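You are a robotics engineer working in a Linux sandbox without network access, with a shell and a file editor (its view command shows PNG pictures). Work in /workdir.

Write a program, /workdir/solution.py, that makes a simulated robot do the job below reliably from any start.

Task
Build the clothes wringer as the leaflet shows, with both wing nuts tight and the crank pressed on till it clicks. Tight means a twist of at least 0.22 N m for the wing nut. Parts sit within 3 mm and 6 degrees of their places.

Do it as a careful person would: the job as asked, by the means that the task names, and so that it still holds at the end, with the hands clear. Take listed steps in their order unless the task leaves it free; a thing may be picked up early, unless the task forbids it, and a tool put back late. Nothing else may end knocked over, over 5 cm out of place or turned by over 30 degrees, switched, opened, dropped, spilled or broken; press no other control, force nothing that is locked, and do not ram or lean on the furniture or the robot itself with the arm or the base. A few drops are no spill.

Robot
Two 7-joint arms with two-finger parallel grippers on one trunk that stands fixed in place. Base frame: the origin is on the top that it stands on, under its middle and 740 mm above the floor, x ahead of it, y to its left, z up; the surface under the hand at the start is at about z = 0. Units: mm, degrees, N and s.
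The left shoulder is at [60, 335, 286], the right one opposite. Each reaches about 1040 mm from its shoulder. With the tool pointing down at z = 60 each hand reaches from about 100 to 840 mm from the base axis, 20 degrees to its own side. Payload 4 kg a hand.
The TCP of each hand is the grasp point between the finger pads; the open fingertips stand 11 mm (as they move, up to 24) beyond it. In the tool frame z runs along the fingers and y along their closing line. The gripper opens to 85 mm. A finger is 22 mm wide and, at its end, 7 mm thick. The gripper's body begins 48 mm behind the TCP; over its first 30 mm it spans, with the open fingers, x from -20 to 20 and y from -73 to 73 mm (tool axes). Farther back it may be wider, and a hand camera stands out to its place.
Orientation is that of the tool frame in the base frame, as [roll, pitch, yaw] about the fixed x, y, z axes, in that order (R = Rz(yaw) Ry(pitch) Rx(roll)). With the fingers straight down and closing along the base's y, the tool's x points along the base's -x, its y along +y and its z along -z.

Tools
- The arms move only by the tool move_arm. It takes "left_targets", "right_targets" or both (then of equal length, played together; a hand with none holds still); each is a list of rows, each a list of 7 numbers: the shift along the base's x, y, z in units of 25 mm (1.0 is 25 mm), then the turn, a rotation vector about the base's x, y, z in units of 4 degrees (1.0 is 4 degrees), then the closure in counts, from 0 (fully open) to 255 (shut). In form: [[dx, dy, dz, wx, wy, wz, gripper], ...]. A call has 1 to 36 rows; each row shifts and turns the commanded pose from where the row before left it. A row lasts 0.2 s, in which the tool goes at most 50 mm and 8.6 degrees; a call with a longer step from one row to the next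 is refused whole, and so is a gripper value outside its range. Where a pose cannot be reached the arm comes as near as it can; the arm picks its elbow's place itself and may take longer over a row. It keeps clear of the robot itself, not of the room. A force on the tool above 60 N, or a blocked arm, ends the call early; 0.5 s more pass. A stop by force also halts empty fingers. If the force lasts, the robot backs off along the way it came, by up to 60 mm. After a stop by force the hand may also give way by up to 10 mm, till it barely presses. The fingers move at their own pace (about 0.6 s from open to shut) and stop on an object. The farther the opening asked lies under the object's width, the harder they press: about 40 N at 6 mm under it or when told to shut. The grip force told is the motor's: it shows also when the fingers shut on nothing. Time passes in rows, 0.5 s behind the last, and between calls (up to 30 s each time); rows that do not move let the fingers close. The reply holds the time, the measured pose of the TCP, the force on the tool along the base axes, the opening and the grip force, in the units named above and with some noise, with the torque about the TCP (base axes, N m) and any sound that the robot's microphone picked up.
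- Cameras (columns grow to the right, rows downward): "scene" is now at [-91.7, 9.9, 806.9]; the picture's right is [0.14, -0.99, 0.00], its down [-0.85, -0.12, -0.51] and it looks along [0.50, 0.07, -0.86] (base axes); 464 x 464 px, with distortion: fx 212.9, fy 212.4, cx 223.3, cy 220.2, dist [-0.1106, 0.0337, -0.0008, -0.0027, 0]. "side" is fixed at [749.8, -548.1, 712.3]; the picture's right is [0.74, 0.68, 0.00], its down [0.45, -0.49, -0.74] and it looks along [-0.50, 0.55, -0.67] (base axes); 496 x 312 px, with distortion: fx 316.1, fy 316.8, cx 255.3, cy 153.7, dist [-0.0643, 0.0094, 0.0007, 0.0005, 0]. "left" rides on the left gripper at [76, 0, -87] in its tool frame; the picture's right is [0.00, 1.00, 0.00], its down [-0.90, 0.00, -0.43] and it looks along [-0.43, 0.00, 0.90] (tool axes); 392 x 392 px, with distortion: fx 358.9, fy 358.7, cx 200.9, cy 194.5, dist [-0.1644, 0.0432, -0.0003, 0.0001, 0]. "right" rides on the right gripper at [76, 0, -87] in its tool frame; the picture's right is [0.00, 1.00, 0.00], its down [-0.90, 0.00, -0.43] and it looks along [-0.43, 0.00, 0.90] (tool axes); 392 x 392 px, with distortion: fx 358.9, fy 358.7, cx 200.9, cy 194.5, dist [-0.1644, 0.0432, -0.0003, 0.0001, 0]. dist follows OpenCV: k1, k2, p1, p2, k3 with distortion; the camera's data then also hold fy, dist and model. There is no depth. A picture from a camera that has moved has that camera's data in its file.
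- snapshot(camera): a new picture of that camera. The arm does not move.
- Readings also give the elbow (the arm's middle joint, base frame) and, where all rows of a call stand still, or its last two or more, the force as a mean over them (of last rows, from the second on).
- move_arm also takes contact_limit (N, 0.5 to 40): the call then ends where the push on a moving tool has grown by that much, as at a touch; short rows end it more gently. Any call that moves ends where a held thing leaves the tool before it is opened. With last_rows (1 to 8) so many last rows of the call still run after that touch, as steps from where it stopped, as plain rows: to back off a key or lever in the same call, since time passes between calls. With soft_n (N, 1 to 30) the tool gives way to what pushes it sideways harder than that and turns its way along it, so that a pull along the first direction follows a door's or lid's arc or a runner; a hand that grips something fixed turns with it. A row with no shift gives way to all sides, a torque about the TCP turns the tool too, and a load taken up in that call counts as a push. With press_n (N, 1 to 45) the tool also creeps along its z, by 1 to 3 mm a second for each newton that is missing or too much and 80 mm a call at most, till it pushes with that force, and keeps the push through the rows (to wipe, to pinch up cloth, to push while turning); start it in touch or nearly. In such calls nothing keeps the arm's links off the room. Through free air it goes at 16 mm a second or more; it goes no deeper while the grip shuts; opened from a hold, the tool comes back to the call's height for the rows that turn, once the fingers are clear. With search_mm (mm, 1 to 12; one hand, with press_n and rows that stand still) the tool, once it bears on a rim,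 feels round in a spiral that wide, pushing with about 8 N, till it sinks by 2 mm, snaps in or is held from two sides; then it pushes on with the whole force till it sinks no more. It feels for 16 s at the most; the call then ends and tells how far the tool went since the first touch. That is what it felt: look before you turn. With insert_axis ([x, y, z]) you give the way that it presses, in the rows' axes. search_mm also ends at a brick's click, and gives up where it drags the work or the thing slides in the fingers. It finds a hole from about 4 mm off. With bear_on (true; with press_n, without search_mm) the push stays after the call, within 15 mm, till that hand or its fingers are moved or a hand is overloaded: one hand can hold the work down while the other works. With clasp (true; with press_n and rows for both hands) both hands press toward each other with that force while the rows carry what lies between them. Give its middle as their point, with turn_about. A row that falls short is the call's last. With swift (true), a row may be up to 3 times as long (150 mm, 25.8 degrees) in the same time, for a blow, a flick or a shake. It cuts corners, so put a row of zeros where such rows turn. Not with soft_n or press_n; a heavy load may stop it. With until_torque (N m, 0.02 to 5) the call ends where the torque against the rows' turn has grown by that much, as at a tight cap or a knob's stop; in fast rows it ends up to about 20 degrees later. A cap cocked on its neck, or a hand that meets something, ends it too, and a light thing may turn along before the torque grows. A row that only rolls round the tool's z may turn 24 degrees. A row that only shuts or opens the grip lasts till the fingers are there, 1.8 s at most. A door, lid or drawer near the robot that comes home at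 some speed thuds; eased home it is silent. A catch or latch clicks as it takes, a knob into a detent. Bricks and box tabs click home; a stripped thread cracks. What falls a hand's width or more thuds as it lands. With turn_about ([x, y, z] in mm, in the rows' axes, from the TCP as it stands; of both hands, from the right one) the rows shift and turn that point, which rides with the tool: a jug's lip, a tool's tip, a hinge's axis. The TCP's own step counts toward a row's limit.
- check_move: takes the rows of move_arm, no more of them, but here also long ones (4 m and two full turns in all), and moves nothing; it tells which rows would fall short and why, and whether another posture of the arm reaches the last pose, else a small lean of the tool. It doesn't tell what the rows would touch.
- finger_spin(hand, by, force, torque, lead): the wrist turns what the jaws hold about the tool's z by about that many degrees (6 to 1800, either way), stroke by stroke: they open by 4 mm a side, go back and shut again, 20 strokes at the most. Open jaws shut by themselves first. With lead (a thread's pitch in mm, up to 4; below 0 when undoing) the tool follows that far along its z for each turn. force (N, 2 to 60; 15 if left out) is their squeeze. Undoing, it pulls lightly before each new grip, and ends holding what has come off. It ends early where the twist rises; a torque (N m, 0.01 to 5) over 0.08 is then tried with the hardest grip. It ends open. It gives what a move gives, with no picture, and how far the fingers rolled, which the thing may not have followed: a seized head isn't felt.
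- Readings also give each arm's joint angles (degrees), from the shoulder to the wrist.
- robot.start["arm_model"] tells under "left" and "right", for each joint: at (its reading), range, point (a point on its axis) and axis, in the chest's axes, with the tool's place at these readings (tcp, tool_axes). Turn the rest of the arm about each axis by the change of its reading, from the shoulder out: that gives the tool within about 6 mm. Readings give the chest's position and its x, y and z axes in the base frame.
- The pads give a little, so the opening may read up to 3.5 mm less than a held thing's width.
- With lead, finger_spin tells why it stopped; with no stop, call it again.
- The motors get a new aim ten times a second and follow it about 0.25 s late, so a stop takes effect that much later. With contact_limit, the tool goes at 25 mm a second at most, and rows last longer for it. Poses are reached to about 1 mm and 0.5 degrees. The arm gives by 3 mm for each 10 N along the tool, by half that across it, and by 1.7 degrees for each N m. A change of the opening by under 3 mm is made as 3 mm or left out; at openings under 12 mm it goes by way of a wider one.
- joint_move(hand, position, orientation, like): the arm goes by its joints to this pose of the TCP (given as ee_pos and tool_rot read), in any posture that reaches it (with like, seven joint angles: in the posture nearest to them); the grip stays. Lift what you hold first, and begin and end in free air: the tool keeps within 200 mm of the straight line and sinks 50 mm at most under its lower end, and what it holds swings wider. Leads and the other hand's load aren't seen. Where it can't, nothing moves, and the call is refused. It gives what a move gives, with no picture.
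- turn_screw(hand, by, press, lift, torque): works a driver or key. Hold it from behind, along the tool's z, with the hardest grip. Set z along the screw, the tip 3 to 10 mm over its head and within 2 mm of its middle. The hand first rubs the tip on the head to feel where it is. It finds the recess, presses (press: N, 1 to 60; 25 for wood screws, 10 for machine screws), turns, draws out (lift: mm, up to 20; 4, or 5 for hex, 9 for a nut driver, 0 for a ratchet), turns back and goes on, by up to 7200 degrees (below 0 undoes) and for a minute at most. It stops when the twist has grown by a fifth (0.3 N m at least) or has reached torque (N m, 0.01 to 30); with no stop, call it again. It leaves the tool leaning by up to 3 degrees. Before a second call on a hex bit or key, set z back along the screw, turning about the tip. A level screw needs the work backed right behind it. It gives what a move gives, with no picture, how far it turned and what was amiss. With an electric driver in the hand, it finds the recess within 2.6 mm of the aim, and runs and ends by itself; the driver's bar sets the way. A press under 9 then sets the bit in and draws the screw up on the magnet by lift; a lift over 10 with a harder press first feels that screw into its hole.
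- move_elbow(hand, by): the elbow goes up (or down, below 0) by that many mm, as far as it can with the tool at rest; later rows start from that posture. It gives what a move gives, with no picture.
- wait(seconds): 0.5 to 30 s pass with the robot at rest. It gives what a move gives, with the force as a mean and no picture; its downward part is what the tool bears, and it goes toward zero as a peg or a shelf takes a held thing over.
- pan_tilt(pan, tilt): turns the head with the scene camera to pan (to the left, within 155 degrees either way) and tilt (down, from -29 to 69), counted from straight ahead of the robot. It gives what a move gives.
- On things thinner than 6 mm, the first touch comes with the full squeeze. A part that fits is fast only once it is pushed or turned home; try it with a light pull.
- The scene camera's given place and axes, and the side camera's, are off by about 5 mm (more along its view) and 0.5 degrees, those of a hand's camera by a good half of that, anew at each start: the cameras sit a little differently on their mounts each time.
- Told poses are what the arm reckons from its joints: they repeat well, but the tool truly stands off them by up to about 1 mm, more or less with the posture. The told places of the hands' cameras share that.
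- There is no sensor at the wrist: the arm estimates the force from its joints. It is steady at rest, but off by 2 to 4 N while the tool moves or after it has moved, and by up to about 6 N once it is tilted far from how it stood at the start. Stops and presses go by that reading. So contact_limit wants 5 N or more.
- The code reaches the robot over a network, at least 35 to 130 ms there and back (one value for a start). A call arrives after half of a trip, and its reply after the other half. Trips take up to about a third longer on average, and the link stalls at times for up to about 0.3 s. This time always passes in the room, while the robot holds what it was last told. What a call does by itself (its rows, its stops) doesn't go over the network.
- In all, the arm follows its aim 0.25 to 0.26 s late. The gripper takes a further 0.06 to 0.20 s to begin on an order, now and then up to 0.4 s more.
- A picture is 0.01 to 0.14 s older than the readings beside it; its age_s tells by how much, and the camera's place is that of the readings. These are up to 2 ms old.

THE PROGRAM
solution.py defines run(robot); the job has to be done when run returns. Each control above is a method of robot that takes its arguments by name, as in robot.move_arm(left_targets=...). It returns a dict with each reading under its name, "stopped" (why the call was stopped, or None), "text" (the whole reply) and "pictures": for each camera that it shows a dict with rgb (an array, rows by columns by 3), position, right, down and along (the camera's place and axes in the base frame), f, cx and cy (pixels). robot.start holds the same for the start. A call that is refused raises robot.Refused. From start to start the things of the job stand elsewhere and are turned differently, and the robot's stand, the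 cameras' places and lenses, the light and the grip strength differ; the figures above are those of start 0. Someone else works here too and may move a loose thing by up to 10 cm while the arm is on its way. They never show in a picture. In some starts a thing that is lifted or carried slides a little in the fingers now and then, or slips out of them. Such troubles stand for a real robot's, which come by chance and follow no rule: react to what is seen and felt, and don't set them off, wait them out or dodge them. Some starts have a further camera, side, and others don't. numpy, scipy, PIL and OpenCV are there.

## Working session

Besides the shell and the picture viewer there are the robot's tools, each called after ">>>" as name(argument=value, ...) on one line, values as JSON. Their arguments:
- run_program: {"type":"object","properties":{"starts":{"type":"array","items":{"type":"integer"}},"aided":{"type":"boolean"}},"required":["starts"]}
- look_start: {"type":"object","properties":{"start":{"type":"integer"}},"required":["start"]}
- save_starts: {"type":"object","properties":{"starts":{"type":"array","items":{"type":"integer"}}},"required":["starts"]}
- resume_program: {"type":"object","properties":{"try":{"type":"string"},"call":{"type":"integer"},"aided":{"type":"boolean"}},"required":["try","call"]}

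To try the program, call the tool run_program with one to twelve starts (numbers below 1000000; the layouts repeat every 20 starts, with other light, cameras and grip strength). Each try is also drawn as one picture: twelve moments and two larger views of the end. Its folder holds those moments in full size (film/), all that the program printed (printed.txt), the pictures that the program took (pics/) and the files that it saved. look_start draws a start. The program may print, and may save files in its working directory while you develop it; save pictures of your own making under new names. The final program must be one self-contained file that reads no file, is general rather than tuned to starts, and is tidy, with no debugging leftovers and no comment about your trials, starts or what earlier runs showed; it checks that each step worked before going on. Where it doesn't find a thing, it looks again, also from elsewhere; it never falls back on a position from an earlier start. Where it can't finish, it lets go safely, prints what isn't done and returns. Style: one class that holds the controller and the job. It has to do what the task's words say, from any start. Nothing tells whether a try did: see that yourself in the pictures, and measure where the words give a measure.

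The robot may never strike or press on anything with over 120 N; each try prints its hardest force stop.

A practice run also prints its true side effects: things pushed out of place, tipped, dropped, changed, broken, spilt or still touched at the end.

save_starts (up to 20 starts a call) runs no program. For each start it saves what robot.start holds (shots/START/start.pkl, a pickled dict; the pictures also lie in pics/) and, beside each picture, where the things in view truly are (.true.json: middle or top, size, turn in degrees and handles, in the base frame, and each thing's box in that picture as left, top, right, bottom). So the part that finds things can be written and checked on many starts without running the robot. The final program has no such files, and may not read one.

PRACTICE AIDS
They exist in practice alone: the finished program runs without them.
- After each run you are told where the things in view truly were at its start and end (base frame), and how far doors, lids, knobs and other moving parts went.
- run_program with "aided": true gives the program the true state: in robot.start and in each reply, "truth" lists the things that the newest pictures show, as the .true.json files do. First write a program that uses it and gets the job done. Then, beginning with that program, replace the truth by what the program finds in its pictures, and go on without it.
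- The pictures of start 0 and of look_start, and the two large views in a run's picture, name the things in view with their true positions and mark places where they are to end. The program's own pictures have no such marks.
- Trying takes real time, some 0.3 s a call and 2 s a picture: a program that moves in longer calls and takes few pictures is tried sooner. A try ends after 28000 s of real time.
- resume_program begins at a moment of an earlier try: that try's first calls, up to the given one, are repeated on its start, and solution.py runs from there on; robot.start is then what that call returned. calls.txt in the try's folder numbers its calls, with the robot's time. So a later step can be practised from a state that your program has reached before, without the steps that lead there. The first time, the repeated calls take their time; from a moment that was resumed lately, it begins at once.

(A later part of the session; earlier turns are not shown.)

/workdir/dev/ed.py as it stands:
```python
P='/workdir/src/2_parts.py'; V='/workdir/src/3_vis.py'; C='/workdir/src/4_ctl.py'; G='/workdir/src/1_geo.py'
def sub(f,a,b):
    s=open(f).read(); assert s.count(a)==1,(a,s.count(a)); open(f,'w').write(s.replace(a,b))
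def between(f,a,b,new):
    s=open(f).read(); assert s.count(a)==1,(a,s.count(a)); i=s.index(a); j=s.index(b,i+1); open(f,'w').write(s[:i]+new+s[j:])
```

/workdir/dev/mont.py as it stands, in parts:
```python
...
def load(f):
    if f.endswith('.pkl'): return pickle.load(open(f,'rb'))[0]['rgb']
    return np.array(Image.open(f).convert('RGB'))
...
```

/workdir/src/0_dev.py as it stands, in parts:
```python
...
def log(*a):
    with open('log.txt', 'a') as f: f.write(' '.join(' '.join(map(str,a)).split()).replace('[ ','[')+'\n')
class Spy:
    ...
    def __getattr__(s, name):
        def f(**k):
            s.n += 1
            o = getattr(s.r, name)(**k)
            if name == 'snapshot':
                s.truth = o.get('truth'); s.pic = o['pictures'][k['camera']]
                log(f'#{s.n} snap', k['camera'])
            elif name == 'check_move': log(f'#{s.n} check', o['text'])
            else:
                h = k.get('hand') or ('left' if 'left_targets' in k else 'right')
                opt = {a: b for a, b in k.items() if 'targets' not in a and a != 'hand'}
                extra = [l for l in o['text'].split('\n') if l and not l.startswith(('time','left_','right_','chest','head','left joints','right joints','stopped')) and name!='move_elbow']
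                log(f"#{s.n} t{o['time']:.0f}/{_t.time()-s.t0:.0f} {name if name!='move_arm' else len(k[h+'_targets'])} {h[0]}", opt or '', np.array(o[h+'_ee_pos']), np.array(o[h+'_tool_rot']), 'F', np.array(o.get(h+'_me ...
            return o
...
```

>>> run_program(starts=[3,24,45,9,32,36,38,19], aided=true)

```text
start 3: the program ran to its end; ended at 299 s after 169 calls; force stops 0; side effects: none; picture: runs/028_start3/film.png
truly, at the start (base frame, mm): wringer frame middle [343.0, 42.0, 101.0], turned -97.0 degrees; drip pan middle [280.0, 293.0, 15.0], turned 0.0 degrees; bearing block middle [187.0, -205.0, 15.0], turned -90.0 degrees; pressure block middle [317.0, -191.0, 18.0], turned -95.0 degrees; bearing block middle [249.0, -205.0, 15.0], turned -90.0 degrees; pressure block middle [373.0, -205.0, 18.0], turned -90.0 degrees; crank roller middle [280.0, 441.0, 24.0], turned -90.0 degrees; top roller middle [265.0, 371.0, 24.0], turned -90.0 degrees; leaf spring middle [280.0, -269.0, 13.0], turned 0.0 degrees; top bar middle [280.0, -351.0, 12.0], turned 0.0 degrees; wing nut middle [197.0, 155.0, 16.0], turned -3.0 degrees; wing nut middle [156.0, 70.0, 13.0], turned 175.0 degrees; wringer crank middle [188.0, -14.0, 17.0], turned -4.0 degrees; wringer leaflet middle [535.0, -220.0, 133.0], turned -90.0 degrees; roller tray middle [280.0, 365.0, 7.0], turned -90.0 degrees; wringer tray middle [280.0, -285.0, 7.0], turned -90.0 degrees
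truly, at the end (base frame, mm): wringer frame middle [343.0, 42.0, 101.0], turned -97.0 degrees; drip pan middle [280.0, 293.0, 15.0], turned 0.0 degrees; bearing block middle [187.0, -205.0, 15.0], turned -90.0 degrees; pressure block middle [317.0, -191.0, 18.0], turned -95.0 degrees; bearing block middle [249.0, -205.0, 15.0], turned -90.0 degrees; pressure block middle [373.0, -205.0, 18.0], turned -90.0 degrees; crank roller middle [280.0, 441.0, 24.0], turned -90.0 degrees; top roller middle [265.0, 371.0, 24.0], turned -90.0 degrees; leaf spring middle [280.0, -269.0, 13.0], turned 0.0 degrees; top bar middle [344.0, 43.0, 174.0], turned 83.0 degrees; wing nut middle [197.0, 155.0, 16.0], turned -3.0 degrees; wing nut middle [338.0, 138.0, 201.0], turned 42.0 degrees; wringer crank middle [188.0, -14.0, 17.0], turned -4.0 degrees; crank tray middle [191.0, 55.0, 8.0], turned -93.0 degrees; roller tray middle [280.0, 365.0, 7.0], turned -90.0 degrees; wringer tray middle [280.0, -285.0, 7.0], turned -90.0 degrees

start 24: the program ran to its end; ended at 283 s after 161 calls; force stops 0; side effects: none; picture: runs/028_start24/film.png
truly, at the start (base frame, mm): wringer frame middle [343.0, -82.0, 101.0], turned -96.0 degrees; drip pan middle [280.0, 193.0, 15.0], turned 0.0 degrees; bearing block middle [187.0, -305.0, 15.0], turned -90.0 degrees; pressure block middle [299.0, -320.0, 18.0], turned 2.0 degrees; bearing block middle [249.0, -305.0, 15.0], turned -90.0 degrees; pressure block middle [352.0, -318.0, 18.0], turned -114.0 degrees; crank roller middle [280.0, 341.0, 24.0], turned -90.0 degrees; top roller middle [265.0, 271.0, 24.0], turned -90.0 degrees; leaf spring middle [280.0, -369.0, 13.0], turned 0.0 degrees; top bar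 middle [280.0, -451.0, 12.0], turned 0.0 degrees; wing nut middle [203.0, 44.0, 16.0], turned -2.0 degrees; wing nut middle [222.0, -27.0, 13.0], turned 126.0 degrees; wringer crank middle [197.0, -125.0, 17.0], turned -3.0 degrees; wringer leaflet middle [545.0, -289.0, 133.0], turned -90.0 degrees; wringer tray middle [280.0, -385.0, 7.0], turned -90.0 degrees
truly, at the end (base frame, mm): wringer frame middle [343.0, -82.0, 101.0], turned -96.0 degrees; drip pan middle [280.0, 193.0, 15.0], turned 0.0 degrees; bearing block middle [187.0, -305.0, 15.0], turned -90.0 degrees; pressure block middle [299.0, -320.0, 18.0], turned 2.0 degrees; bearing block middle [249.0, -305.0, 15.0], turned -90.0 degrees; pressure block middle [352.0, -318.0, 18.0], turned -114.0 degrees; crank roller middle [280.0, 341.0, 24.0], turned -90.0 degrees; top roller middle [265.0, 271.0, 24.0], turned -90.0 degrees; leaf spring middle [280.0, -369.0, 13.0], turned 0.0 degrees; top bar middle [344.0, -82.0, 174.0], turned 84.0 degrees; wing nut middle [203.0, 44.0, 16.0], turned -2.0 degrees; wing nut middle [336.0, 15.0, 201.0], turned 144.0 degrees; wringer crank middle [197.0, -125.0, 17.0], turned -3.0 degrees; crank tray middle [199.0, -56.0, 8.0], turned -92.0 degrees; roller tray middle [280.0, 265.0, 7.0], turned -90.0 degrees; wringer leaflet middle [545.0, -289.0, 133.0], turned -90.0 degrees

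start 45: the program ran to its end; ended at 363 s after 190 calls; force stops 0; side effects: none; picture: runs/028_start45/film.png
truly, at the start (base frame, mm): wringer frame middle [349.0, 118.0, 101.0], turned -92.0 degrees; drip pan middle [280.0, 343.0, 15.0], turned 0.0 degrees; bearing block middle [187.0, -155.0, 15.0], turned -90.0 degrees; pressure block middle [294.0, -150.0, 18.0], turned 51.0 degrees; bearing block middle [249.0, -155.0, 15.0], turned -90.0 degrees; pressure block middle [346.0, -172.0, 18.0], turned -55.0 degrees; crank roller middle [280.0, 491.0, 24.0], turned -90.0 degrees; top roller middle [265.0, 421.0, 24.0], turned -90.0 degrees; leaf spring middle [280.0, -219.0, 13.0], turned 0.0 degrees; top bar middle [280.0, -301.0, 12.0], turned 0.0 degrees; wing nut middle [186.0, 200.0, 16.0], turned 2.0 degrees; wing nut middle [200.0, 141.0, 13.0], turned -74.0 degrees; wringer crank middle [193.0, 31.0, 17.0], turned 2.0 degrees; wringer leaflet middle [545.0, -155.0, 133.0], turned -90.0 degrees; wringer tray middle [280.0, -235.0, 7.0], turned -90.0 degrees; roller tray middle [280.0, 415.0, 7.0], turned -90.0 degrees
truly, at the end (base frame, mm): wringer frame middle [349.0, 118.0, 101.0], turned -92.0 degrees; drip pan middle [280.0, 343.0, 15.0], turned 0.0 degrees; bearing block middle [187.0, -155.0, 15.0], turned -90.0 degrees; pressure block middle [294.0, -150.0, 18.0], turned 51.0 degrees; bearing block middle [249.0, -155.0, 15.0], turned -90.0 degrees; pressure block middle [346.0, -172.0, 18.0], turned -55.0 degrees; crank roller middle [280.0, 491.0, 24.0], turned -90.0 degrees; top roller middle [265.0, 421.0, 24.0], turned -90.0 degrees; leaf spring middle [280.0, -219.0, 13.0], turned 0.0 degrees; top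 bar middle [349.0, 118.0, 174.0], turned -92.0 degrees; wing nut middle [334.0, 213.0, 201.0], turned -32.0 degrees; wing nut middle [258.0, 88.0, 12.0], turned 123.0 degrees; wringer crank middle [193.0, 31.0, 17.0], turned 2.0 degrees; crank tray middle [190.0, 100.0, 8.0], turned -88.0 degrees; roller tray middle [280.0, 415.0, 7.0], turned -90.0 degrees

start 9: the program ran to its end; ended at 298 s after 165 calls; force stops 0; side effects: none; picture: runs/028_start9/film.png
truly, at the start (base frame, mm): wringer frame middle [319.0, -60.0, 101.0], turned -80.0 degrees; drip pan middle [280.0, 193.0, 15.0], turned 0.0 degrees; bearing block middle [187.0, -305.0, 15.0], turned -90.0 degrees; pressure block middle [320.0, -296.0, 18.0], turned 89.0 degrees; bearing block middle [249.0, -305.0, 15.0], turned -90.0 degrees; pressure block middle [391.0, -325.0, 18.0], turned -2.0 degrees; crank roller middle [280.0, 341.0, 24.0], turned -90.0 degrees; top roller middle [265.0, 271.0, 24.0], turned -90.0 degrees; leaf spring middle [280.0, -369.0, 13.0], turned 0.0 degrees; top bar middle [280.0, -451.0, 12.0], turned 0.0 degrees; wing nut middle [177.0, 60.0, 16.0], turned 0.0 degrees; wing nut middle [144.0, -47.0, 13.0], turned 177.0 degrees; wringer crank middle [178.0, -109.0, 17.0], turned 0.0 degrees; wringer leaflet middle [541.0, -304.0, 133.0], turned -91.0 degrees; wringer tray middle [280.0, -385.0, 7.0], turned -90.0 degrees
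truly, at the end (base frame, mm): wringer frame middle [319.0, -60.0, 101.0], turned -80.0 degrees; drip pan middle [280.0, 193.0, 15.0], turned 0.0 degrees; bearing block middle [187.0, -305.0, 15.0], turned -90.0 degrees; pressure block middle [320.0, -296.0, 18.0], turned 89.0 degrees; bearing block middle [249.0, -305.0, 15.0], turned -90.0 degrees; pressure block middle [391.0, -325.0, 18.0], turned -2.0 degrees; crank roller middle [280.0, 341.0, 24.0], turned -90.0 degrees; top roller middle [265.0, 271.0, 24.0], turned -90.0 degrees; leaf spring middle [280.0, -369.0, 13.0], turned 0.0 degrees; top bar middle [319.0, -61.0, 174.0], turned 100.0 degrees; wing nut middle [177.0, 60.0, 16.0], turned 0.0 degrees; wing nut middle [285.0, 31.0, 201.0], turned 159.0 degrees; wringer crank middle [178.0, -109.0, 17.0], turned 0.0 degrees; crank tray middle [177.0, -40.0, 8.0], turned -90.0 degrees; roller tray middle [280.0, 265.0, 7.0], turned -90.0 degrees

start 32: the program ran to its end; ended at 431 s after 248 calls; force stops 0; side effects: none; picture: runs/028_start32/film.png
truly, at the start (base frame, mm): wringer frame middle [424.0, 120.0, 101.0], turned -167.0 degrees; drip pan middle [330.0, 293.0, 15.0], turned 0.0 degrees; bearing block middle [237.0, -205.0, 15.0], turned -90.0 degrees; pressure block middle [361.0, -205.0, 18.0], turned -90.0 degrees; bearing block middle [303.0, -186.0, 15.0], turned -154.0 degrees; pressure block middle [423.0, -205.0, 18.0], turned -90.0 degrees; crank roller middle [330.0, 441.0, 24.0], turned -90.0 degrees; top roller middle [315.0, 371.0, 24.0], turned -90.0 degrees; leaf spring middle [330.0, -269.0, 13.0], turned 0.0 degrees; top bar middle [330.0, -351.0, 12.0], turned 0.0 degrees; wing nut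 middle [227.0, 160.0, 16.0], turned 0.0 degrees; wing nut middle [203.0, 85.0, 13.0], turned -162.0 degrees; wringer crank middle [228.0, -9.0, 17.0], turned 0.0 degrees; wringer leaflet middle [589.0, -205.0, 133.0], turned -91.0 degrees; wringer tray middle [330.0, -285.0, 7.0], turned -90.0 degrees; crank tray middle [227.0, 60.0, 8.0], turned -90.0 degrees
truly, at the end (base frame, mm): wringer frame middle [424.0, 120.0, 101.0], turned -167.0 degrees; drip pan middle [330.0, 293.0, 15.0], turned 0.0 degrees; bearing block middle [237.0, -205.0, 15.0], turned -90.0 degrees; pressure block middle [361.0, -205.0, 18.0], turned -90.0 degrees; bearing block middle [303.0, -186.0, 15.0], turned -154.0 degrees; pressure block middle [423.0, -205.0, 18.0], turned -90.0 degrees; crank roller middle [330.0, 441.0, 24.0], turned -90.0 degrees; top roller middle [315.0, 371.0, 24.0], turned -90.0 degrees; leaf spring middle [330.0, -269.0, 13.0], turned 0.0 degrees; top bar middle [424.0, 119.0, 174.0], turned 13.0 degrees; wing nut middle [227.0, 160.0, 16.0], turned 0.0 degrees; wing nut middle [336.0, 81.0, 201.0], turned -147.0 degrees; wringer crank middle [228.0, -9.0, 17.0], turned 0.0 degrees; crank tray middle [227.0, 60.0, 8.0], turned -90.0 degrees; roller tray middle [330.0, 365.0, 7.0], turned -90.0 degrees; wringer leaflet middle [589.0, -205.0, 133.0], turned -91.0 degrees
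top bar: the arm did not get there

start 36: the program ran to its end; ended at 266 s after 160 calls; force stops 0; side effects: none; picture: runs/028_start36/film.png
truly, at the start (base frame, mm): wringer frame middle [361.0, -64.0, 101.0], turned -94.0 degrees; drip pan middle [330.0, 193.0, 15.0], turned 0.0 degrees; bearing block middle [237.0, -305.0, 15.0], turned -90.0 degrees; pressure block middle [361.0, -305.0, 18.0], turned -90.0 degrees; bearing block middle [299.0, -305.0, 15.0], turned -90.0 degrees; pressure block middle [405.0, -320.0, 18.0], turned 51.0 degrees; crank roller middle [330.0, 341.0, 24.0], turned -90.0 degrees; top roller middle [315.0, 271.0, 24.0], turned -90.0 degrees; leaf spring middle [330.0, -369.0, 13.0], turned 0.0 degrees; top bar middle [330.0, -451.0, 12.0], turned 0.0 degrees; wing nut middle [227.0, 60.0, 16.0], turned 0.0 degrees; wing nut middle [165.0, -6.0, 9.0], turned 51.0 degrees; wringer crank middle [228.0, -109.0, 17.0], turned 0.0 degrees; wringer leaflet middle [585.0, -320.0, 133.0], turned -90.0 degrees; wringer tray middle [330.0, -385.0, 7.0], turned -90.0 degrees; crank tray middle [227.0, -40.0, 8.0], turned -90.0 degrees
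truly, at the end (base frame, mm): wringer frame middle [361.0, -64.0, 101.0], turned -94.0 degrees; drip pan middle [330.0, 193.0, 15.0], turned 0.0 degrees; bearing block middle [237.0, -305.0, 15.0], turned -90.0 degrees; pressure block middle [361.0, -305.0, 18.0], turned -90.0 degrees; bearing block middle [299.0, -305.0, 15.0], turned -90.0 degrees; pressure block middle [405.0, -320.0, 18.0], turned 51.0 degrees; crank roller middle [330.0, 341.0, 24.0], turned -90.0 degrees; top roller middle [315.0, 271.0, 24.0], turned -90.0 degrees; leaf spring middle [330.0, -369.0, 13.0], turned 0.0 degrees; top bar middle [360.0, -63.0, 174.0], turned 86.0 degrees; wing nut middle [227.0, 60.0, 16.0], turned 0.0 degrees; wing nut middle [350.0, 33.0, 201.0], turned 146.0 degrees; wringer crank middle [228.0, -109.0, 17.0], turned 0.0 degrees; crank tray middle [227.0, -40.0, 8.0], turned -90.0 degrees; roller tray middle [330.0, 265.0, 7.0], turned -90.0 degrees

start 38: the program ran to its end; ended at 287 s after 167 calls; force stops 0; side effects: none; picture: runs/028_start38/film.png
truly, at the start (base frame, mm): wringer frame middle [378.0, 22.0, 101.0], turned -87.0 degrees; drip pan middle [330.0, 243.0, 15.0], turned 0.0 degrees; bearing block middle [237.0, -255.0, 15.0], turned -90.0 degrees; pressure block middle [361.0, -255.0, 18.0], turned -90.0 degrees; bearing block middle [299.0, -255.0, 15.0], turned -90.0 degrees; pressure block middle [439.0, -241.0, 18.0], turned 70.0 degrees; crank roller middle [330.0, 391.0, 24.0], turned -90.0 degrees; top roller middle [315.0, 321.0, 24.0], turned -90.0 degrees; leaf spring middle [330.0, -319.0, 13.0], turned 0.0 degrees; top bar middle [330.0, -401.0, 12.0], turned 0.0 degrees; wing nut middle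 [227.0, 110.0, 16.0], turned 0.0 degrees; wing nut middle [210.0, 21.0, 13.0], turned -136.0 degrees; wringer crank middle [228.0, -59.0, 17.0], turned 0.0 degrees; wringer leaflet middle [585.0, -270.0, 133.0], turned -90.0 degrees; wringer tray middle [330.0, -335.0, 7.0], turned -90.0 degrees; roller tray middle [330.0, 315.0, 7.0], turned -90.0 degrees
truly, at the end (base frame, mm): wringer frame middle [378.0, 22.0, 101.0], turned -87.0 degrees; drip pan middle [330.0, 243.0, 15.0], turned 0.0 degrees; bearing block middle [237.0, -255.0, 15.0], turned -90.0 degrees; pressure block middle [361.0, -255.0, 18.0], turned -90.0 degrees; bearing block middle [299.0, -255.0, 15.0], turned -90.0 degrees; pressure block middle [439.0, -241.0, 18.0], turned 70.0 degrees; crank roller middle [330.0, 391.0, 24.0], turned -90.0 degrees; top roller middle [315.0, 321.0, 24.0], turned -90.0 degrees; leaf spring middle [330.0, -319.0, 13.0], turned 0.0 degrees; top bar middle [377.0, 21.0, 174.0], turned 93.0 degrees; wing nut middle [227.0, 110.0, 16.0], turned 0.0 degrees; wing nut middle [355.0, 116.0, 201.0], turned 53.0 degrees; wringer crank middle [228.0, -59.0, 17.0], turned 0.0 degrees; crank tray middle [227.0, 10.0, 8.0], turned -90.0 degrees; roller tray middle [330.0, 315.0, 7.0], turned -90.0 degrees; wringer tray middle [330.0, -335.0, 7.0], turned -90.0 degrees

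start 19: the program ran to its end; ended at 296 s after 171 calls; force stops 0; side effects: none; picture: runs/028_start19/film.png
truly, at the start (base frame, mm): wringer frame middle [388.0, -16.0, 101.0], turned -102.0 degrees; drip pan middle [330.0, 243.0, 15.0], turned 0.0 degrees; bearing block middle [237.0, -255.0, 15.0], turned -90.0 degrees; pressure block middle [361.0, -255.0, 18.0], turned -90.0 degrees; bearing block middle [295.0, -231.0, 15.0], turned 83.0 degrees; pressure block middle [423.0, -255.0, 18.0], turned -90.0 degrees; crank roller middle [330.0, 391.0, 24.0], turned -90.0 degrees; top roller middle [315.0, 321.0, 24.0], turned -90.0 degrees; leaf spring middle [330.0, -319.0, 13.0], turned 0.0 degrees; top bar middle [330.0, -401.0, 12.0], turned 0.0 degrees; wing nut middle [227.0, 110.0, 16.0], turned 0.0 degrees; wing nut middle [258.0, 17.0, 13.0], turned 90.0 degrees; wringer crank middle [228.0, -59.0, 17.0], turned 0.0 degrees; wringer leaflet middle [585.0, -270.0, 133.0], turned -90.0 degrees; wringer tray middle [330.0, -335.0, 7.0], turned -90.0 degrees; roller tray middle [330.0, 315.0, 7.0], turned -90.0 degrees
truly, at the end (base frame, mm): wringer frame middle [388.0, -16.0, 101.0], turned -102.0 degrees; drip pan middle [330.0, 243.0, 15.0], turned 0.0 degrees; bearing block middle [237.0, -255.0, 15.0], turned -90.0 degrees; pressure block middle [361.0, -255.0, 18.0], turned -90.0 degrees; bearing block middle [295.0, -231.0, 15.0], turned 83.0 degrees; pressure block middle [423.0, -255.0, 18.0], turned -90.0 degrees; crank roller middle [330.0, 391.0, 24.0], turned -90.0 degrees; top roller middle [315.0, 321.0, 24.0], turned -90.0 degrees; leaf spring middle [330.0, -319.0, 13.0], turned 0.0 degrees;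 top bar middle [388.0, -16.0, 174.0], turned 78.0 degrees; wing nut middle [227.0, 110.0, 16.0], turned 0.0 degrees; wing nut middle [389.0, 80.0, 201.0], turned 38.0 degrees; wringer crank middle [228.0, -59.0, 17.0], turned 0.0 degrees; crank tray middle [227.0, 10.0, 8.0], turned -90.0 degrees; roller tray middle [330.0, 315.0, 7.0], turned -90.0 degrees; wringer tray middle [330.0, -335.0, 7.0], turned -90.0 degrees
```

```bash
cd /workdir; for s in 3 24 45 9 32 36 38 19; do echo "== $s"; awk '/KEEP bar/{f=1} f' runs/028_start$s/log.txt | grep -v '^#' | sed 's/np.float64//g; s/array//g; s/\(\.[0-9]\)[0-9]*/\1/g' | grep -E '^(held|POKE|TROUBLE|inspect|NUT|watch S)' | cut -c1-135 | head -9; done; echo; grep -B7 -m1 TROUBLE runs/028_start32/log.txt | cut -c1-330
```

```text
== 3
inspect wing nut [((1.2), ([155.4 , 58.6, 12.3]), 175, ([-0.3, 0.9, 0. ])), ((1.2), ([154.9 , 58.6, 12.2]), 175, ([0.3, 0.9, 0. ]))]
held [0.8 0.0 0.2 -0.4 0.4 0.1] seen [0.8 0.0 0.3 -0.4 0.5 0.1] 0.5 0.5 TRUE [156.0, 70.0, 13.0] y175.0 t90 d[-0.2 0.1 -0.8]
inspect wing nut [((1.4), ([344.1, 43.8 , 181.9]), -132, ([-0., 0., 1.])), ((1.4), ([344.1, 43.8 , 181.9]), 48, ([0., -0., 1.]))]
held [-0.3 -0.0 0.8 0.0 0.0 0.4] seen [-0.0 -0.0 0.4 0.0 -0.2 0.4] 0.8 0.8 TRUE [344.0, 43.0, 194.0] y48.0 t0 d[0.9 0.4 0.9]
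POKE wing nut [0. 0.] -0.1
NUT ON
== 24
inspect wing nut [((1.3), ([211.7, -34.9, 12.2 ]), 128, ([0.3, 0.9, 0. ])), ((1.2), ([211.9, -35.1, 12.2]), 125, ([-0.3, 0.9, 0. ]))]
held [0.1 0.1 -0.0 0.8 0.7 0.5] seen [0.1 0.1 -0.2 0.9 0.9 0.5] 0.9 0.8 TRUE [222.0, -27.0, 13.0] y126.0 t92 d[-0.2 -0.3 0.0]
inspect wing nut [((1.4), ([342.8, -83.6, 182. ]), -119, ([-0., 0., 1.])), ((1.4), ([342.8, -83.6, 182. ]), 61, ([0., -0., 1.]))]
held [0.1 0.0 0.8 0.0 -0.0 0.5] seen [0.2 0.0 0.9 0.0 -0.4 0.5] 0.8 0.8 TRUE [342.0, -85.0, 194.0] y61.0 t1 d[-0.6 -0.0 -0.2]
POKE wing nut [0. 0.] 0.3
NUT ON
== 45
inspect wing nut [((1.2), ([211.1, 143.1, 12.2]), -75, ([-0.3, 0.9, -0. ])), ((1.2), ([211.2, 142.8, 12.1]), -73, ([0.3, 0.9, -0. ])), 
held [-0.3 -0.9 1.0 -1.6 -0.6 0.6] seen [-0.3 -0.9 1.1 -1.6 -0.6 0.6] 0.7 0.7 TRUE [200.0, 142.0, 13.0] y-74.0 t89 d[-1.8 -1.9 -0.1]
TROUBLE it slipped out of the fingers
inspect wing nut [((1.4), ([186.6, 198.8, 3.1]), 1, ([-0., -0., 1.])), ((1.4), ([186.6, 198.8, 3.1]), -179, ([0., 0., 1.]))]
held [0.1 0.0 -0.0 0.4 -0.1 -0. ] seen [0.4 0.0 -0.5 0.4 -0.2 0.0] 0.8 0.8 TRUE [186.0, 200.0, 16.0] y2.0 t0 d[0.9 0.5 0.3]
POKE wing nut [0. 0.] 2.7
NUT ON
== 9
inspect wing nut [((1.2), ([143.0, -59.0, 12.2]), 177, ([-0.3, 0.9, 0. ])), ((1.2), ([142.9 , -59.0, 12.2]), 177, ([0.3, 0.9, 0. ]))]
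held [-1. 0.5 0.5 0.8 3.4 0.2] seen [-1.1 0.5 0.8 0.8 3.3 0.2] 0.7 0.7 TRUE [143.0, -48.0, 13.0] y177.0 t90 d[0.8 -0.6 0.3 ]
inspect wing nut [((1.4), ([320.4, -60.1, 182.0]), -100, ([-0., 0., 1.])), ((1.4), ([320.4, -60.1, 182.0]), 80, ([0., -0., 1.]))]
held [0.8 -0.1 -0.7 -0.0 0.0 -0.1] seen [0.7 -0.1 -0.6 -0.0 -0.0 -0.1] 0.9 0.9 TRUE [321.0, -61.0, 194.0] y80.0 t1 d[-0.0 0.9 0.2]
POKE wing nut [0. 0.] 0.0
NUT ON
== 32
inspect wing nut [((1.4), ([206.5, 74.3, 12.1]), -162, ([-0.3, 0.9, -0. ])), ((1.3), ([206.9, 74.5, 12.0]), -161, ([0.3, 0.9, 0. ])), (
held [-1.8 0.0 0.4 -0.8 0.7 -0.2] seen [-1.8 0.0 0.2 -0.8 0.7 -0.2] 0.7 0.7 TRUE [203.0, 86.0, 13.0] y-162.0 t91 d[-0.3 1. -0.1]
inspect wing nut [((1.3), ([423.8, 116.5, 182.0]), -20, ([0., -0., 1.])), ((1.3), ([423.8, 116.5, 182.0]), 160, ([-0., 0., 1.]))]
held [0.4 -0.0 0.2 -0.0 0.1 -0. ] seen [0.4 -0.0 0.4 -0.0 -0.0 -0.0] 0.8 0.9 TRUE [424.0, 116.0, 194.0] y160.0 t0 d[0.2 -0.4 0.1]
POKE wing nut [0. 0.] -0.4
NUT ON
== 36
inspect wing nut [((1.2), ([155.5, 0.7, 11.8]), 52, ([0.3, 0.9, -0. ])), ((1.2), ([156.1, 1.4, 11.8]), 49, ([0.3, 0.9, -0. ])), ((1.1),
held [0.6 -0.1 -0.3 -0.2 -1.3 -0.0] seen [0.7 -0.1 -0.4 -0.2 -1.3 -0.0] 0.7 0.7 TRUE [165.0, -6.0, 9.0] y52.0 t87 d[1.1 -0.3 0.7]
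inspect wing nut [((1.3), ([360.0, -63.2, 182.0]), -95, ([-0., -0., 1.])), ((1.3), ([360.0, -63.2, 182.0]), 85, ([0., 0., 1.]))]
held [0.7 -0.1 0.0 -0.0 -0.1 0.5] seen [0.8 -0.1 -0.0 -0.0 -0.2 0.5] 0.8 0.8 TRUE [361.0, -63.0, 194.0] y85.0 t0 d[-0.0 1.4 0.6]
POKE wing nut [0. 0.] -0.3
NUT ON
== 38
inspect wing nut [((1.2), ([217.5, 12.1, 12.2]), -135, ([0.3, 0.9, -0. ])), ((1.1), ([217.7, 12.3, 12.2]), -136, ([-0.3, 0.9, -0. ])), 
held [-1.0 0.6 -0.2 0.9 2.5 0.2] seen [-0.8 0.6 -0.7 0.9 2.8 0.2] 0.8 0.8 TRUE [210.0, 21.0, 13.0] y-136.0 t90 d[-1.0 0.9 0.7]
inspect wing nut [((1.4), ([373.3, 18.7, 181.9]), 125, ([-0., -0., 1.])), ((1.4), ([373.3, 18.7, 181.9]), -55, ([0., 0., 1.]))]
held [0.3 -0.0 0.4 0.1 -0.2 0.5] seen [0.3 -0.0 0.4 0.0 -0.3 0.5] 0.9 0.9 TRUE [375.0, 19.0, 194.0] y125.0 t0 d[0.3 -1.3 0.6]
POKE wing nut [0. 0.] 0.0
NUT ON
== 19
inspect wing nut [((1.3), ([246.2, 16.6, 12.1]), 89, ([-0.3, 0.9, -0. ])), ((0.9), ([247.7, 16.8, 17.1]), 89, ([0. , 0.8, -0.5]))]
held [0.2 0.5 -0.2 0.7 -0.7 -0.7] seen [0.3 0.5 -0.4 0.7 -0.6 -0.7] 0.8 0.8 TRUE [258.0, 17.0, 13.0] y90.0 t91 d[0.5 0.8 -0.1]
inspect wing nut [((1.4), ([388.4, -18.1, 182.0]), -103, ([-0., 0., 1.])), ((1.4), ([388.4, -18.1, 182.0]), 77, ([0., -0., 1.]))]
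held [-1.1 -0.0 0.9 0.0 0.2 -0.0] seen [-0.9 -0.0 0.8 -0. -0.0 -0.0] 0.8 0.8 TRUE [388.0, -17.0, 194.0] y77.0 t0 d[-0.6 -0.0 1.0]
POKE wing nut [0. 0.] -0.7
NUT ON

#80 t134/164 10 r [374.9 -203.7 290.6] [-177.2 0. 71.5] F [1.3 -0.7 -3.2] T [0.18 0.24 -0.09] o 58.1 37.6 j [86 104 29 81 16]
#81 t137/168 18 r [410.4 -17.8 291. ] [176. 5.9 161. ] F [0.6 -0.4 -2.3] T [0. 0.06 0.05] o 58.1 37.8 j [90 89 51 88 76] ['right hand out of reach, approached as far as the arm can: row 13 (row 13: joint 1 at its end (1 is at the shoulder); short by 7.0 mm and 3.0 degrees)']
#83 t138/170 move_elbow r {'by': 300} [410.5 -18.1 290.7] [176. 5.9 160.9] F [0.3 -0.3 -2.3] T [0.08 0. 0.01] o 58.1 37.7 j [95 89 48 85 79]
#84 t139/171 6 r [411. -17.7 290.3] [176. 5.8 161.4] F [0.5 0. -1.8] T [0. 0.09 -0.02] o 58.1 37.3 j [93 89 49 86 79] ['right hand out of reach, approached as far as the arm can: row 1 (row 1: joint 1 at its end (1 is at the shoulder); short by 13.0 mm and 6.0 degrees)']
#86 t140/172 move_elbow r {'by': 300} [411. -17.6 290.6] [176. 5.9 161.5] F [0.2 -0.5 -1.1] T [0.09 0.12 -0.07] o 58.1 37.1 j [94 89 48 85 80]
#87 t141/173 6 r [411.8 -16.9 290.7] [176. 5.8 161.9] F [-0.1 0.2 -0.9] T [-0.08 -0.07 -0.04] o 58.1 37.3 j [94 89 48 85 80] ['right hand out of reach, approached as far as the arm can: row 1 (row 1: joint 1 at its end (1 is at the shoulder); short by 13.0 mm and 6.0 degrees)']
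#89 t142/175 move_elbow r {'by': 300} [411.9 -17. 290.8] [176. 5.8 161.9] F [0. 0.1 -0.8] T [-0.08 -0.06 -0.04] o 58.1 36.9 j [94 89 48 85 80]
TROUBLE top bar the arm did not get there
```

```bash
cd /workdir && n=$(grep -n "slipped" runs/028_start45/log.txt | head -1 | cut -d: -f1); sed -n "$((n-14)),$((n+1))p" runs/028_start45/log.txt | sed 's/ j \[[^]]*\]//; s/np.float64//g; s/array//g' | cut -c1-260; echo; awk '/KEEP bar/{f=1} f' runs/028_start24/log.txt | sed 's/ j \[[^]]*\]//' | grep '^#' | sed -n 21,36p | cut -c1-190; grep -E "^#(7[0-9]|9[0-3]) " runs/028_start32/log.txt | grep -v snap | cut -c1-200; grep -E "^(7[7-9]|8[0-9])[ :]" runs/028_start32/calls.txt | head -3 | cut -c1-300
```

```text
near [-0.34 0.48 0.46] [210.8 143.67 12.67] [0.43 89.33 -0.51] 0.83 TRUE [200.0, 141.0, 13.0] y-74.0 t90 d[-0.41 0.33 -0.38]
#109 t204/269 4 l [205. 142.3 96.4] [-179.6 -0.2 -74. ] F [1.1 0.3 -0.3] T [-0.13 0.15 0.09] o 85.3 0.1
#110 t206/271 3 l [205. 142.4 96.3] [-179.7 -0.2 -74. ] F [1.1 0.24 -0.24] T [-0.11 0.14 0.07] o 23.7 0.0
#111 t207/273 3 l [204.2 142. 70.7] [-179.7 -0.2 -74. ] F [1.1 -1.7 0.4] T [0.21 0.22 0.02] o 23.7 0.0
#112 snap left
near [0.29 -0.75 2.11] [211.09 142.92 14.78] [1.14 88.21 -1.38] 0.84 TRUE [200.0, 141.0, 13.0] y-74.0 t90 d[-1.25 -1.76 -0.27]
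#113 t212/279 13 l {'contact_limit': 8} [204.5 142.3 43.9] [-178.7 -1.3 -74. ] F [-0.9 -1.2 0.9] T [0.21 -0.17 0.03] o 23.7 0.0
#114 t213/281 3 l [205.4 141.9 44.2] [-178.7 -1.3 -74. ] F [-0.35 -1.9 0.01] T [0.28 -0.07 0.18] o 12.0 22.9
#115 snap left
held [-0.33 -0.99 1.09 -1.67 -0.6 0.65] seen [-0.34 -0.99 1.14 -1.67 -0.66 0.65] 0.78 0.79 TRUE [200.0, 142.0, 13.0] y-74.0 t89 d[-1.84 -1.95 -0.18]
#116 t215/284 5 l [204.8 142.3 67.3] [-178.7 -1.3 -74. ] F [1.1 -1.3 -0.2] T [0.18 0.08 -0.07] o 12.0 22.3
#117 t216/285 3 l [204.9 142.1 97.9] [-178.7 -1.3 -74. ] F [0.4 -1.4 0.2] T [0.15 0.1 -0.03] o 12.0 22.6
#118 t219/289 9 l [204.6 142.5 290.6] [-178.8 -1.3 -74. ] F [2.4 -1.6 -0.1] T [0.16 0.37 -0.16] o 12.0 22.9
#119 t221/291 11 l [298.8 133. 289.9] [150. -5.1 -59.3] F [1. -1.2 -0.7] T [-0.01 0.22 -0.02] o 3.1 0.0 stopped in row 7 (left hand): the held thing left the tool; the commanded pose is now the measured one ['heard: thud']
TROUBLE it slipped out of the fingers
#120 t222/293 3 l [298.8 133.2 289.9] [150.1 -5.2 -59.3] F [-0.03 -1.89 -0.94] T [0.09 0.12 -0.03] o 14.0 0.0

#116 t212/266 9 r [232.2 -34.8 290.2] [175.5 23.3 115. ] F [-1.5 0.1 -0.8] T [0.03 -0.27 0.07] o 12.1 25.6
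#117 t215/272 13 r [328.7 -72.3 289.7] [124.7 11.7 48.9] F [-2.9 1.2 -1.5] T [-0.27 -0.56 -0.06] o 12.1 25.1
#118 t216/273 move_elbow r {'by': 300} [328.7 -72.3 289.6] [124.7 11.7 48.9] F [-2.9 1.2 -1.5] T [-0.27 -0.56 -0.06] o 12.1 25.6
#119 t217/276 4 r [327.4 -73.2 239.9] [124.6 11.6 48.4] F [-2.9 1. -1.9] T [-0.2 -0.48 0.11] o 12.1 25.2
#120 snap right
#121 t220/280 7 r {'contact_limit': 8} [327.6 -72.9 217.2] [124.6 11.6 48.4] F [-1. 1.6 -0.4] T [-0.05 -0.24 -0.19] o 12.1 25.8
#122 t222/284 12 r {'contact_limit': 6} [327.6 -73. 209.8] [124.5 11.6 48.4] F [-3. 1.7 1. ] T [-0.04 -0.31 -0.11] o 12.1 25.4 stopped in row 11 (right hand): the force on the tool changed b
#123 t224/286 3 r [327.6 -73. 210.6] [124.5 11.5 48.3] F [-3.46 1.63 2.87] T [0.13 -0.32 0. ] o 23.6 0.1
#124 t225/289 3 r [327.4 -73. 212.8] [124.6 11.5 48.4] F [-2.7 1.2 -0.2] T [0.01 -0.26 -0.03] o 23.6 0.1
#125 t228/291 10 r [316.8 -60.9 212.8] [124.5 11.6 48.4] F [-2.2 0.7 -0.4] T [-0.04 -0.25 0.03] o 23.6 0.2
#126 t230/293 6 r [316.5 -60.6 238.7] [124.6 11.5 48.4] F [-2.2 0.2 -0.6] T [0.04 -0.24 0.04] o 23.6 0.1
#127 t231/294 2 r [316.7 -60.4 259.7] [124.6 11.5 48.4] F [-3.2 0.2 -2.5] T [-0.13 -0.5 -0.06] o 23.6 0.0
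#128 t232/296 3 r [316.7 -60.4 259.5] [124.6 11.5 48.4] F [-3.19 0.25 -2.4 ] T [-0.14 -0.49 -0.07] o 85.2 0.0
#129 t234/297 3 r [316.6 -60.4 290.1] [124.6 11.5 48.4] F [-1.1 1.4 -0.9] T [-0.08 -0.21 -0.24] o 85.2 0.1
#130 t238/300 16 r [342.2 -114.5 290.2] [179.7 -25.2 90.1] F [-1. 1.7 -0.3] T [-0.06 -0.16 0.01] o 85.2 0.0
#131 t239/301 move_elbow r {'by': 300} [342.2 -114.4 290.1] [179.7 -25.1 90.1] F [-0.9 1.7 -0.3] T [-0.06 -0.16 0.01] o 85.2 0.1
#70 t118/142 5 r [347.7 -350.2 83.1] [180. 10.3 -0.2] F [0.6 -1.4 0.5] T [0.13 0.12 0.16] o 85.1 0.0 j [130 125 37 48 -34]
#71 t119/143 3 r [347.6 -350.3 83.1] [180. 10.2 -0.2] F [0.63 -1.41 0.46] T [0.13 0.13 0.17] o 69.2 0.1 j [130 125 37 48 -34]
#72 t120/144 2 r [348.4 -350.2 58. ] [-180. 10.3 -0.2] F [-0.8 -0.5 0.6] T [0.12 -0.19 0.13] o 69.2 0.0 j [133 126 41 44 -37]
#74 t124/149 13 r {'contact_limit': 8} [348.2 -350.5 28.1] [180. 9.8 -0.2] F [0.6 -0.9 1. ] T [0.11 0.25 0.16] o 69.2 0.0 j [138 128 47 39 -42]
#75 t126/151 3 r [348.4 -350.5 28. ] [-179.9 9.7 -0.1] F [0.94 -1.01 1.07] T [0.2 0.62 0.15] o 58.1 36.9 j [138 128 47 39 -42]
#77 t128/155 5 r [348.1 -351. 52.4] [-180. 9.8 -0.1] F [0.5 -0.7 -2.5] T [0.14 0.3 -0.21] o 58.1 37.8 j [134 127 42 42 -38]
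#78 t129/156 3 r [347.9 -350.7 82.2] [-179.9 9.7 -0.2] F [1.1 0.2 -2.1] T [-0.03 0.35 -0.06] o 58.1 36.8 j [129 126 38 47 -34]
#79 t131/160 10 r [375. -203.7 82.2] [-177.3 0. 71.6] F [0.1 -1.8 -1.7] T [0.24 0.07 -0.07] o 58.1 37.1 j [113 124 54 51 -2]
#90 t147/184 24 r [349.9 -350.5 290.8] [179.7 9.7 -0.4] F [1.2 0.6 -2.3] T [-0.06 0.55 -0.06] o 58.1 37.4 j [114 105 10 80 -7]
#92 t148/186 move_elbow r {'by': 300} [350. -350.3 290.8] [179.8 9.7 -0.3] F [1.2 0.6 -2.3] T [-0.05 0.55 -0.07] o 58.1 37.3 j [114 105 10 80 -7]
#93 t150/190 11 r [348.3 -350.9 58.6] [-179.6 9.9 -0.2] F [-0.3 0. -0.7] T [-0.04 0.03 0.12] o 58.1 37.4 j [136 126 38 42 -34]
77 127.6 s move_arm
78 128.7 s move_arm
79 131.4 s move_arm
```

```bash
cd /workdir && python3 - <<'E'
import re,glob,numpy as np,collections
Z0={'drip pan':4,'bearing block':15,'crank roller':24,'top roller':24,'pressure block':18,'leaf spring':4,'top bar':4,'wing nut':4,'crank':16}
D=collections.defaultdict(list); R=collections.defaultdict(list)
for f in glob.glob('runs/02[78]*/log.txt'):
    name=None; last=None
    for l in open(f):
        if l.startswith('plan'): name=re.match(r'plan ([a-z ]+) \d',l)[1]
        if l.startswith('near'): last=l
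        if l.startswith('held') and last:
            v=[np.array(x.split(),float) for x in re.findall(r'\[([-\d. e+]+)\]',last)[:3]]
            z=v[1][2]-Z0[name]
            if name=='wing nut' and v[2][2]<45: z-=9
            if z>100: z-=178
            D[name].append(round(z,1)); R[f[5:-8]].append(round(z,1))
for k,v in D.items(): print(k,np.mean(v).round(2),np.std(v).round(2),sorted(map(float,v))[:2],sorted(map(float,v))[-3:])
for k,v in sorted(R.items()): print(k,list(map(float,v)))
E
python3 - <<'E'
import pickle,numpy as np
d=pickle.load(open('/workdir/shots/12/start.pkl','rb'))
for j in d['arm_model']['right']['joints'] if 'joints' in d['arm_model']['right'] else [d['arm_model']['right']]: print(j)
E
```

```text
drip pan 0.89 0.27 [0.5, 0.6] [1.0, 1.2, 1.3]
bearing block 0.08 0.8 [-1.6, -1.2] [0.9, 0.9, 1.9]
crank roller 0.19 0.32 [-0.3, -0.1] [0.4, 0.4, 0.7]
top roller -0.2 0.22 [-0.6, -0.4] [-0.1, 0.1, 0.1]
pressure block 0.17 0.55 [-0.6, -0.5] [0.9, 1.0, 1.3]
leaf spring -0.53 0.3 [-1.0, -0.8] [-0.4, -0.2, -0.1]
top bar -0.08 0.27 [-0.5, -0.4] [0.3, 0.3, 0.4]
wing nut -0.25 1.2 [-4.7, -2.9] [0.7, 0.8, 1.8]
crank 1.03 0.48 [0.1, 0.8] [1.2, 1.3, 1.6]
027_start20 [0.5, -1.2, -1.6, -0.1, 0.1, 0.6, 1.0, -0.8, -0.2, -0.6, 0.4, 0.8, 1.2, 0.1, 1.6, 1.3]
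027_start24 [1.0, 0.5, -0.2, 0.4, -0.1, -0.5, 1.3, -0.4, -0.1, -0.5]
027_start30 [1.3, -0.2, 0.4, -0.1, -0.6, 0.1, -0.4, -1.0, 0.3, 0.6, 0.3, -0.6, 1.2]
027_start32 [0.8, 0.2, 0.7, 0.4, 0.1, 0.9, 0.5, -0.2, 0.4, 0.3]
027_start36 [1.0, 0.9, 0.2, 0.4, -0.3, 0.4, -0.2, -0.1, -0.3, 0.7]
027_start38 [0.7, -0.6, -0.2, 0.9, -0.3, -0.4, -0.4, 0.1, -0.5, 0.1, -0.4]
027_start45 [0.6, 0.3, -0.5, 0.1, -0.2, -0.0, -0.1]
027_start66 [1.2, -0.2, 1.9, 0.7, -0.2, -0.0, -0.6, -0.7, -0.2, 0.1, -2.9]
028_start19 [-0.5, -0.7, -0.5]
028_start24 [-0.2, 0.8, 0.7]
028_start3 [-0.4, -0.2, -0.4]
028_start32 [0.3, 0.1, -0.9, 0.3]
028_start36 [-0.4, -4.7, -0.2]
028_start38 [0.1, -0.9, -0.2]
028_start45 [-0.3, 1.8, 0.1]
028_start9 [-0.0, 0.7, 0.2]
{'at': [14.66, 9.18, -25.76, 84.38, 3.94, 87.34, 139.61], 'range': [[-175.0, 175.0], [-126.0, 126.0], [-175.0, 175.0], [2.0, 145.0], [-175.0, 175.0], [-117.0, 117.0], [-175.0, 175.0]], 'point': [[60.0, -330.0, -128.3], [61.4, -335.2, 0.0], [95.4, -332.9, 207.7], [123.8, -319.5, 415.9], [278.4, -179.9, 406.6], [359.0, -111.3, 401.7], [358.8, -111.1, 234.3]], 'axis': [[0.0, 0.0, 1.0], [-0.2531, 0.9674, 0.0], [-0.1543, -0.0404, -0.9872], [-0.6431, 0.7627, 0.0693], [-0.7616, -0.6464, 0.0463], [-0.647, 0.7625, 0.0007], [0.0004, -0.0007, 1.0]], 'slides': [False, False, False, False, False, False, False], 'tcp': [358.8, -111.0, 92.2], 'tool_axes': [[-1.0, 0.0013, 0.0004], [0.0013, 1.0, 0.0007], [-0.0004, 0.0007, -1.0]]}
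```

```bash
cd /workdir && sed -n '80,92p' runs/028_start32/calls.txt | cut -c1-300; grep -E "^#(6[2-9]|9[4-9]|1[0-2][0-9]) " runs/028_start32/log.txt | grep -E "move_elbow|joint_move" | cut -c1-220; echo; grep -h "joint_move" runs/02[78]*/log.txt | wc -l;  for f in runs/02[78]*; do python3 - $f <<'E'
import sys,re
n=[int(m[1]) for l in open(sys.argv[1]+'/log.txt') if (m:=re.match(r'#(\d+) ',l))]
miss=sorted(set(range(n[0],n[-1]))-set(n))
if miss: print(sys.argv[1],miss)
E
done; grep -h "joint_move" runs/02[78]*/log.txt | sed 's/np.float64//g' | cut -c1-330 | head -4
```

```text
80 134.0 s move_arm
81 137.1 s move_arm
82 138.2 s move_elbow
83 138.9 s move_arm
84 139.9 s move_elbow
85 140.6 s move_arm
86 141.5 s move_elbow
87 146.9 s move_arm
88 147.8 s move_elbow
89 150.5 s move_arm
90 150.6 s snapshot
91 152.6 s move_arm
92 155.9 s move_arm
#62 t106/129 move_elbow r {'by': 300} [329.8 -382.9 290.3] [-179.6 -25.3 89.9] F [0.1 -1.6 -0.3] T [0.24 0. 0.22] o 85.1 0.0 j [106 111 -10 77 118]
#67 t114/138 move_elbow r {'by': 300} [303.2 -351.4 290. ] [179.9 9.9 -0.1] F [0.4 0.6 0.2] T [0.03 0.21 -0.03] o 85.1 0.0 j [106 112 -4 80 16]
#103 t170/213 move_elbow r {'by': 300} [329.6 -432.1 329.3] [-180. -25. 90.] F [1.2 -0.8 -1. ] T [0.1 0.26 0.13] o 85.1 0.1 j [118 101 -10 87 124]
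#107 t178/221 joint_move r {'position': [329.8, -232.1, 328.4], 'orientation': [-180.0, -24.9, 90.0], 'like': [np.float64(-6.545439414109605), 10, 0, 90, 0, 80, np.float64(91.54543941410964)]} [329.8 -231.9 328.5] [-179.
#108 t178/222 move_elbow r {'by': 300} [329.8 -232. 328.3] [-179.7 -24.9 90. ] F [1.9 -0.8 -0.9] T [0.14 0.24 0.04] o 85.1 0.0 j [23 112 -24 76 102]
#112 t182/226 move_elbow r {'by': 300} [329.8 -32.3 329.5] [179.7 -25. 90.2] F [1.4 -1.5 -0.1] T [0.4 0.13 0.22] o 85.1 0.0 j [2 106 -24 61 69]
#117 t189/233 move_elbow r {'by': 300} [299.3 -519.3 360.1] [180. -0.1 90. ] F [-0.1 1.2 0.1] T [-0.3 0.27 0.16] o 85.1 0.0 j [42 99 2 83 127]
#120 t193/236 move_elbow l {'by': 300} [329.4 432.1 329.2] [-180. -25. -90.2] F [-2. -1.6 0.3] T [0.29 -0.12 0.13] o 85.1 0.0 j [64 101 -25 95 146]
#124 t197/241 move_elbow l {'by': 300} [330.1 232.6 328.5] [180. -25.1 -89.7] F [-2.4 -0.6 -0.7] T [0.38 -0.37 0.2 ] o 85.1 0.0 j [39 113 -22 75 99]
#129 t225/288 move_elbow l {'by': 300} [299.4 519.8 360.4] [179.9 -0.1 -90.3] F [-1.5 -0.2 -1.2] T [0.27 -0.18 0.05] o 85.1 0.1 j [60 99 4 84 125]

49
runs/027_start36 [147]
runs/027_start38 [688, 844, 993]
runs/028_start32 [82, 85, 88, 91, 200]
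runs/028_start38 [106, 122]
#393 t742/864 joint_move l {'position': [177.8, 131.3, 290.1], 'orientation': [-179.9, 0.0, -91.3], 'like': [(59.58008054596098), 10, 0, 90, 0, 80, (26.61779722374422)]} [178.1 130.9 289.8] [-179.7 0.1 -91.5] F [-0.6 -0.9 -2.7] T [0.18 -0.15 -0.13] o 85.3 0.1 j [-16 118 -2 71 36]
#719 t1389/1644 joint_move l {'position': [249.4, 291.3, 328.4], 'orientation': [179.7, -25.0, -90.0], 'like': [(-25.52645007296681), 10, 0, 90, 0, 80, (110.54640259650562)]} [249.3 291.6 328.3] [179.6 -25.2 -90.2] F [1. -2.2 -0.1] T [0.2 0.15 -0.15] o 84.7 0.1 j [-7 118 -23 87 123]
#230 t437/514 joint_move r {'position': [275.8, -57.8, 289.4], 'orientation': [-179.7, -10.0, 83.7], 'like': [(46.46315438139431), 10, 0, 90, 0, 80, (32.29983243173561)]} [275.9 -57.9 289.2] [-179.6 -10. 83.5] F [-2.3 1.6 -5. ] T [-0.01 -0.39 0.23] o 39.7 30.3 j [-24 109 -6 61 40]
#508 t1010/1191 joint_move r {'position': [299.0, -519.4, 360.5], 'orientation': [179.7, -0.2, 90.0], 'like': [(-38.185577767977676), 10, 0, 90, 0, 80, (123.18542068829834)]} [298.7 -519.4 360.8] [179.7 -0.2 90.3] F [-2.3 1.3 -1.5] T [-0.07 -0.39 0.21] o 85.2 0.1 j [-17 97 0 83 130]
```

```bash
cd /workdir && python3 - <<'E'
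exec(open('/workdir/dev/ed.py').read())
sub('/workdir/src/0_dev.py',"            o = getattr(s.r, name)(**k)\n","""            try: o = getattr(s.r, name)(**k)
            except s.Refused as e: s.n -= 1; log('REFUSED', name, e); raise
""")
sub('/workdir/src/0_dev.py',"astype(int)[2:]","astype(int)")
sub('/workdir/src/0_dev.py',"if 'targets' not in a and a != 'hand'}","if 'targets' not in a and a != 'hand' and name != 'joint_move'}")
E
cat > solution.py <<'E'
def run(robot):
    s=robot.wait(seconds=0.5); print(s['right_joint angles'], s['right_ee_pos'])
    for k in range(4):
        for like in ([42,10,0,90,0,80,40],[42,30,0,90,0,80,-40],None):
            try:
                s=robot.joint_move(hand='right',position=s['right_ee_pos'],orientation=s['right_tool_rot'],**({'like':like} if like else {})); print('ok',k,like,s['right_joint angles'])
                if like: return
            except robot.Refused as e: print(k,like,e)
        s=robot.move_arm(right_targets=[[0,0,1,0,0,0,105]]*2); print(s['right_joint angles'], s['right_ee_pos'])
E
```

```text
(no output)
```

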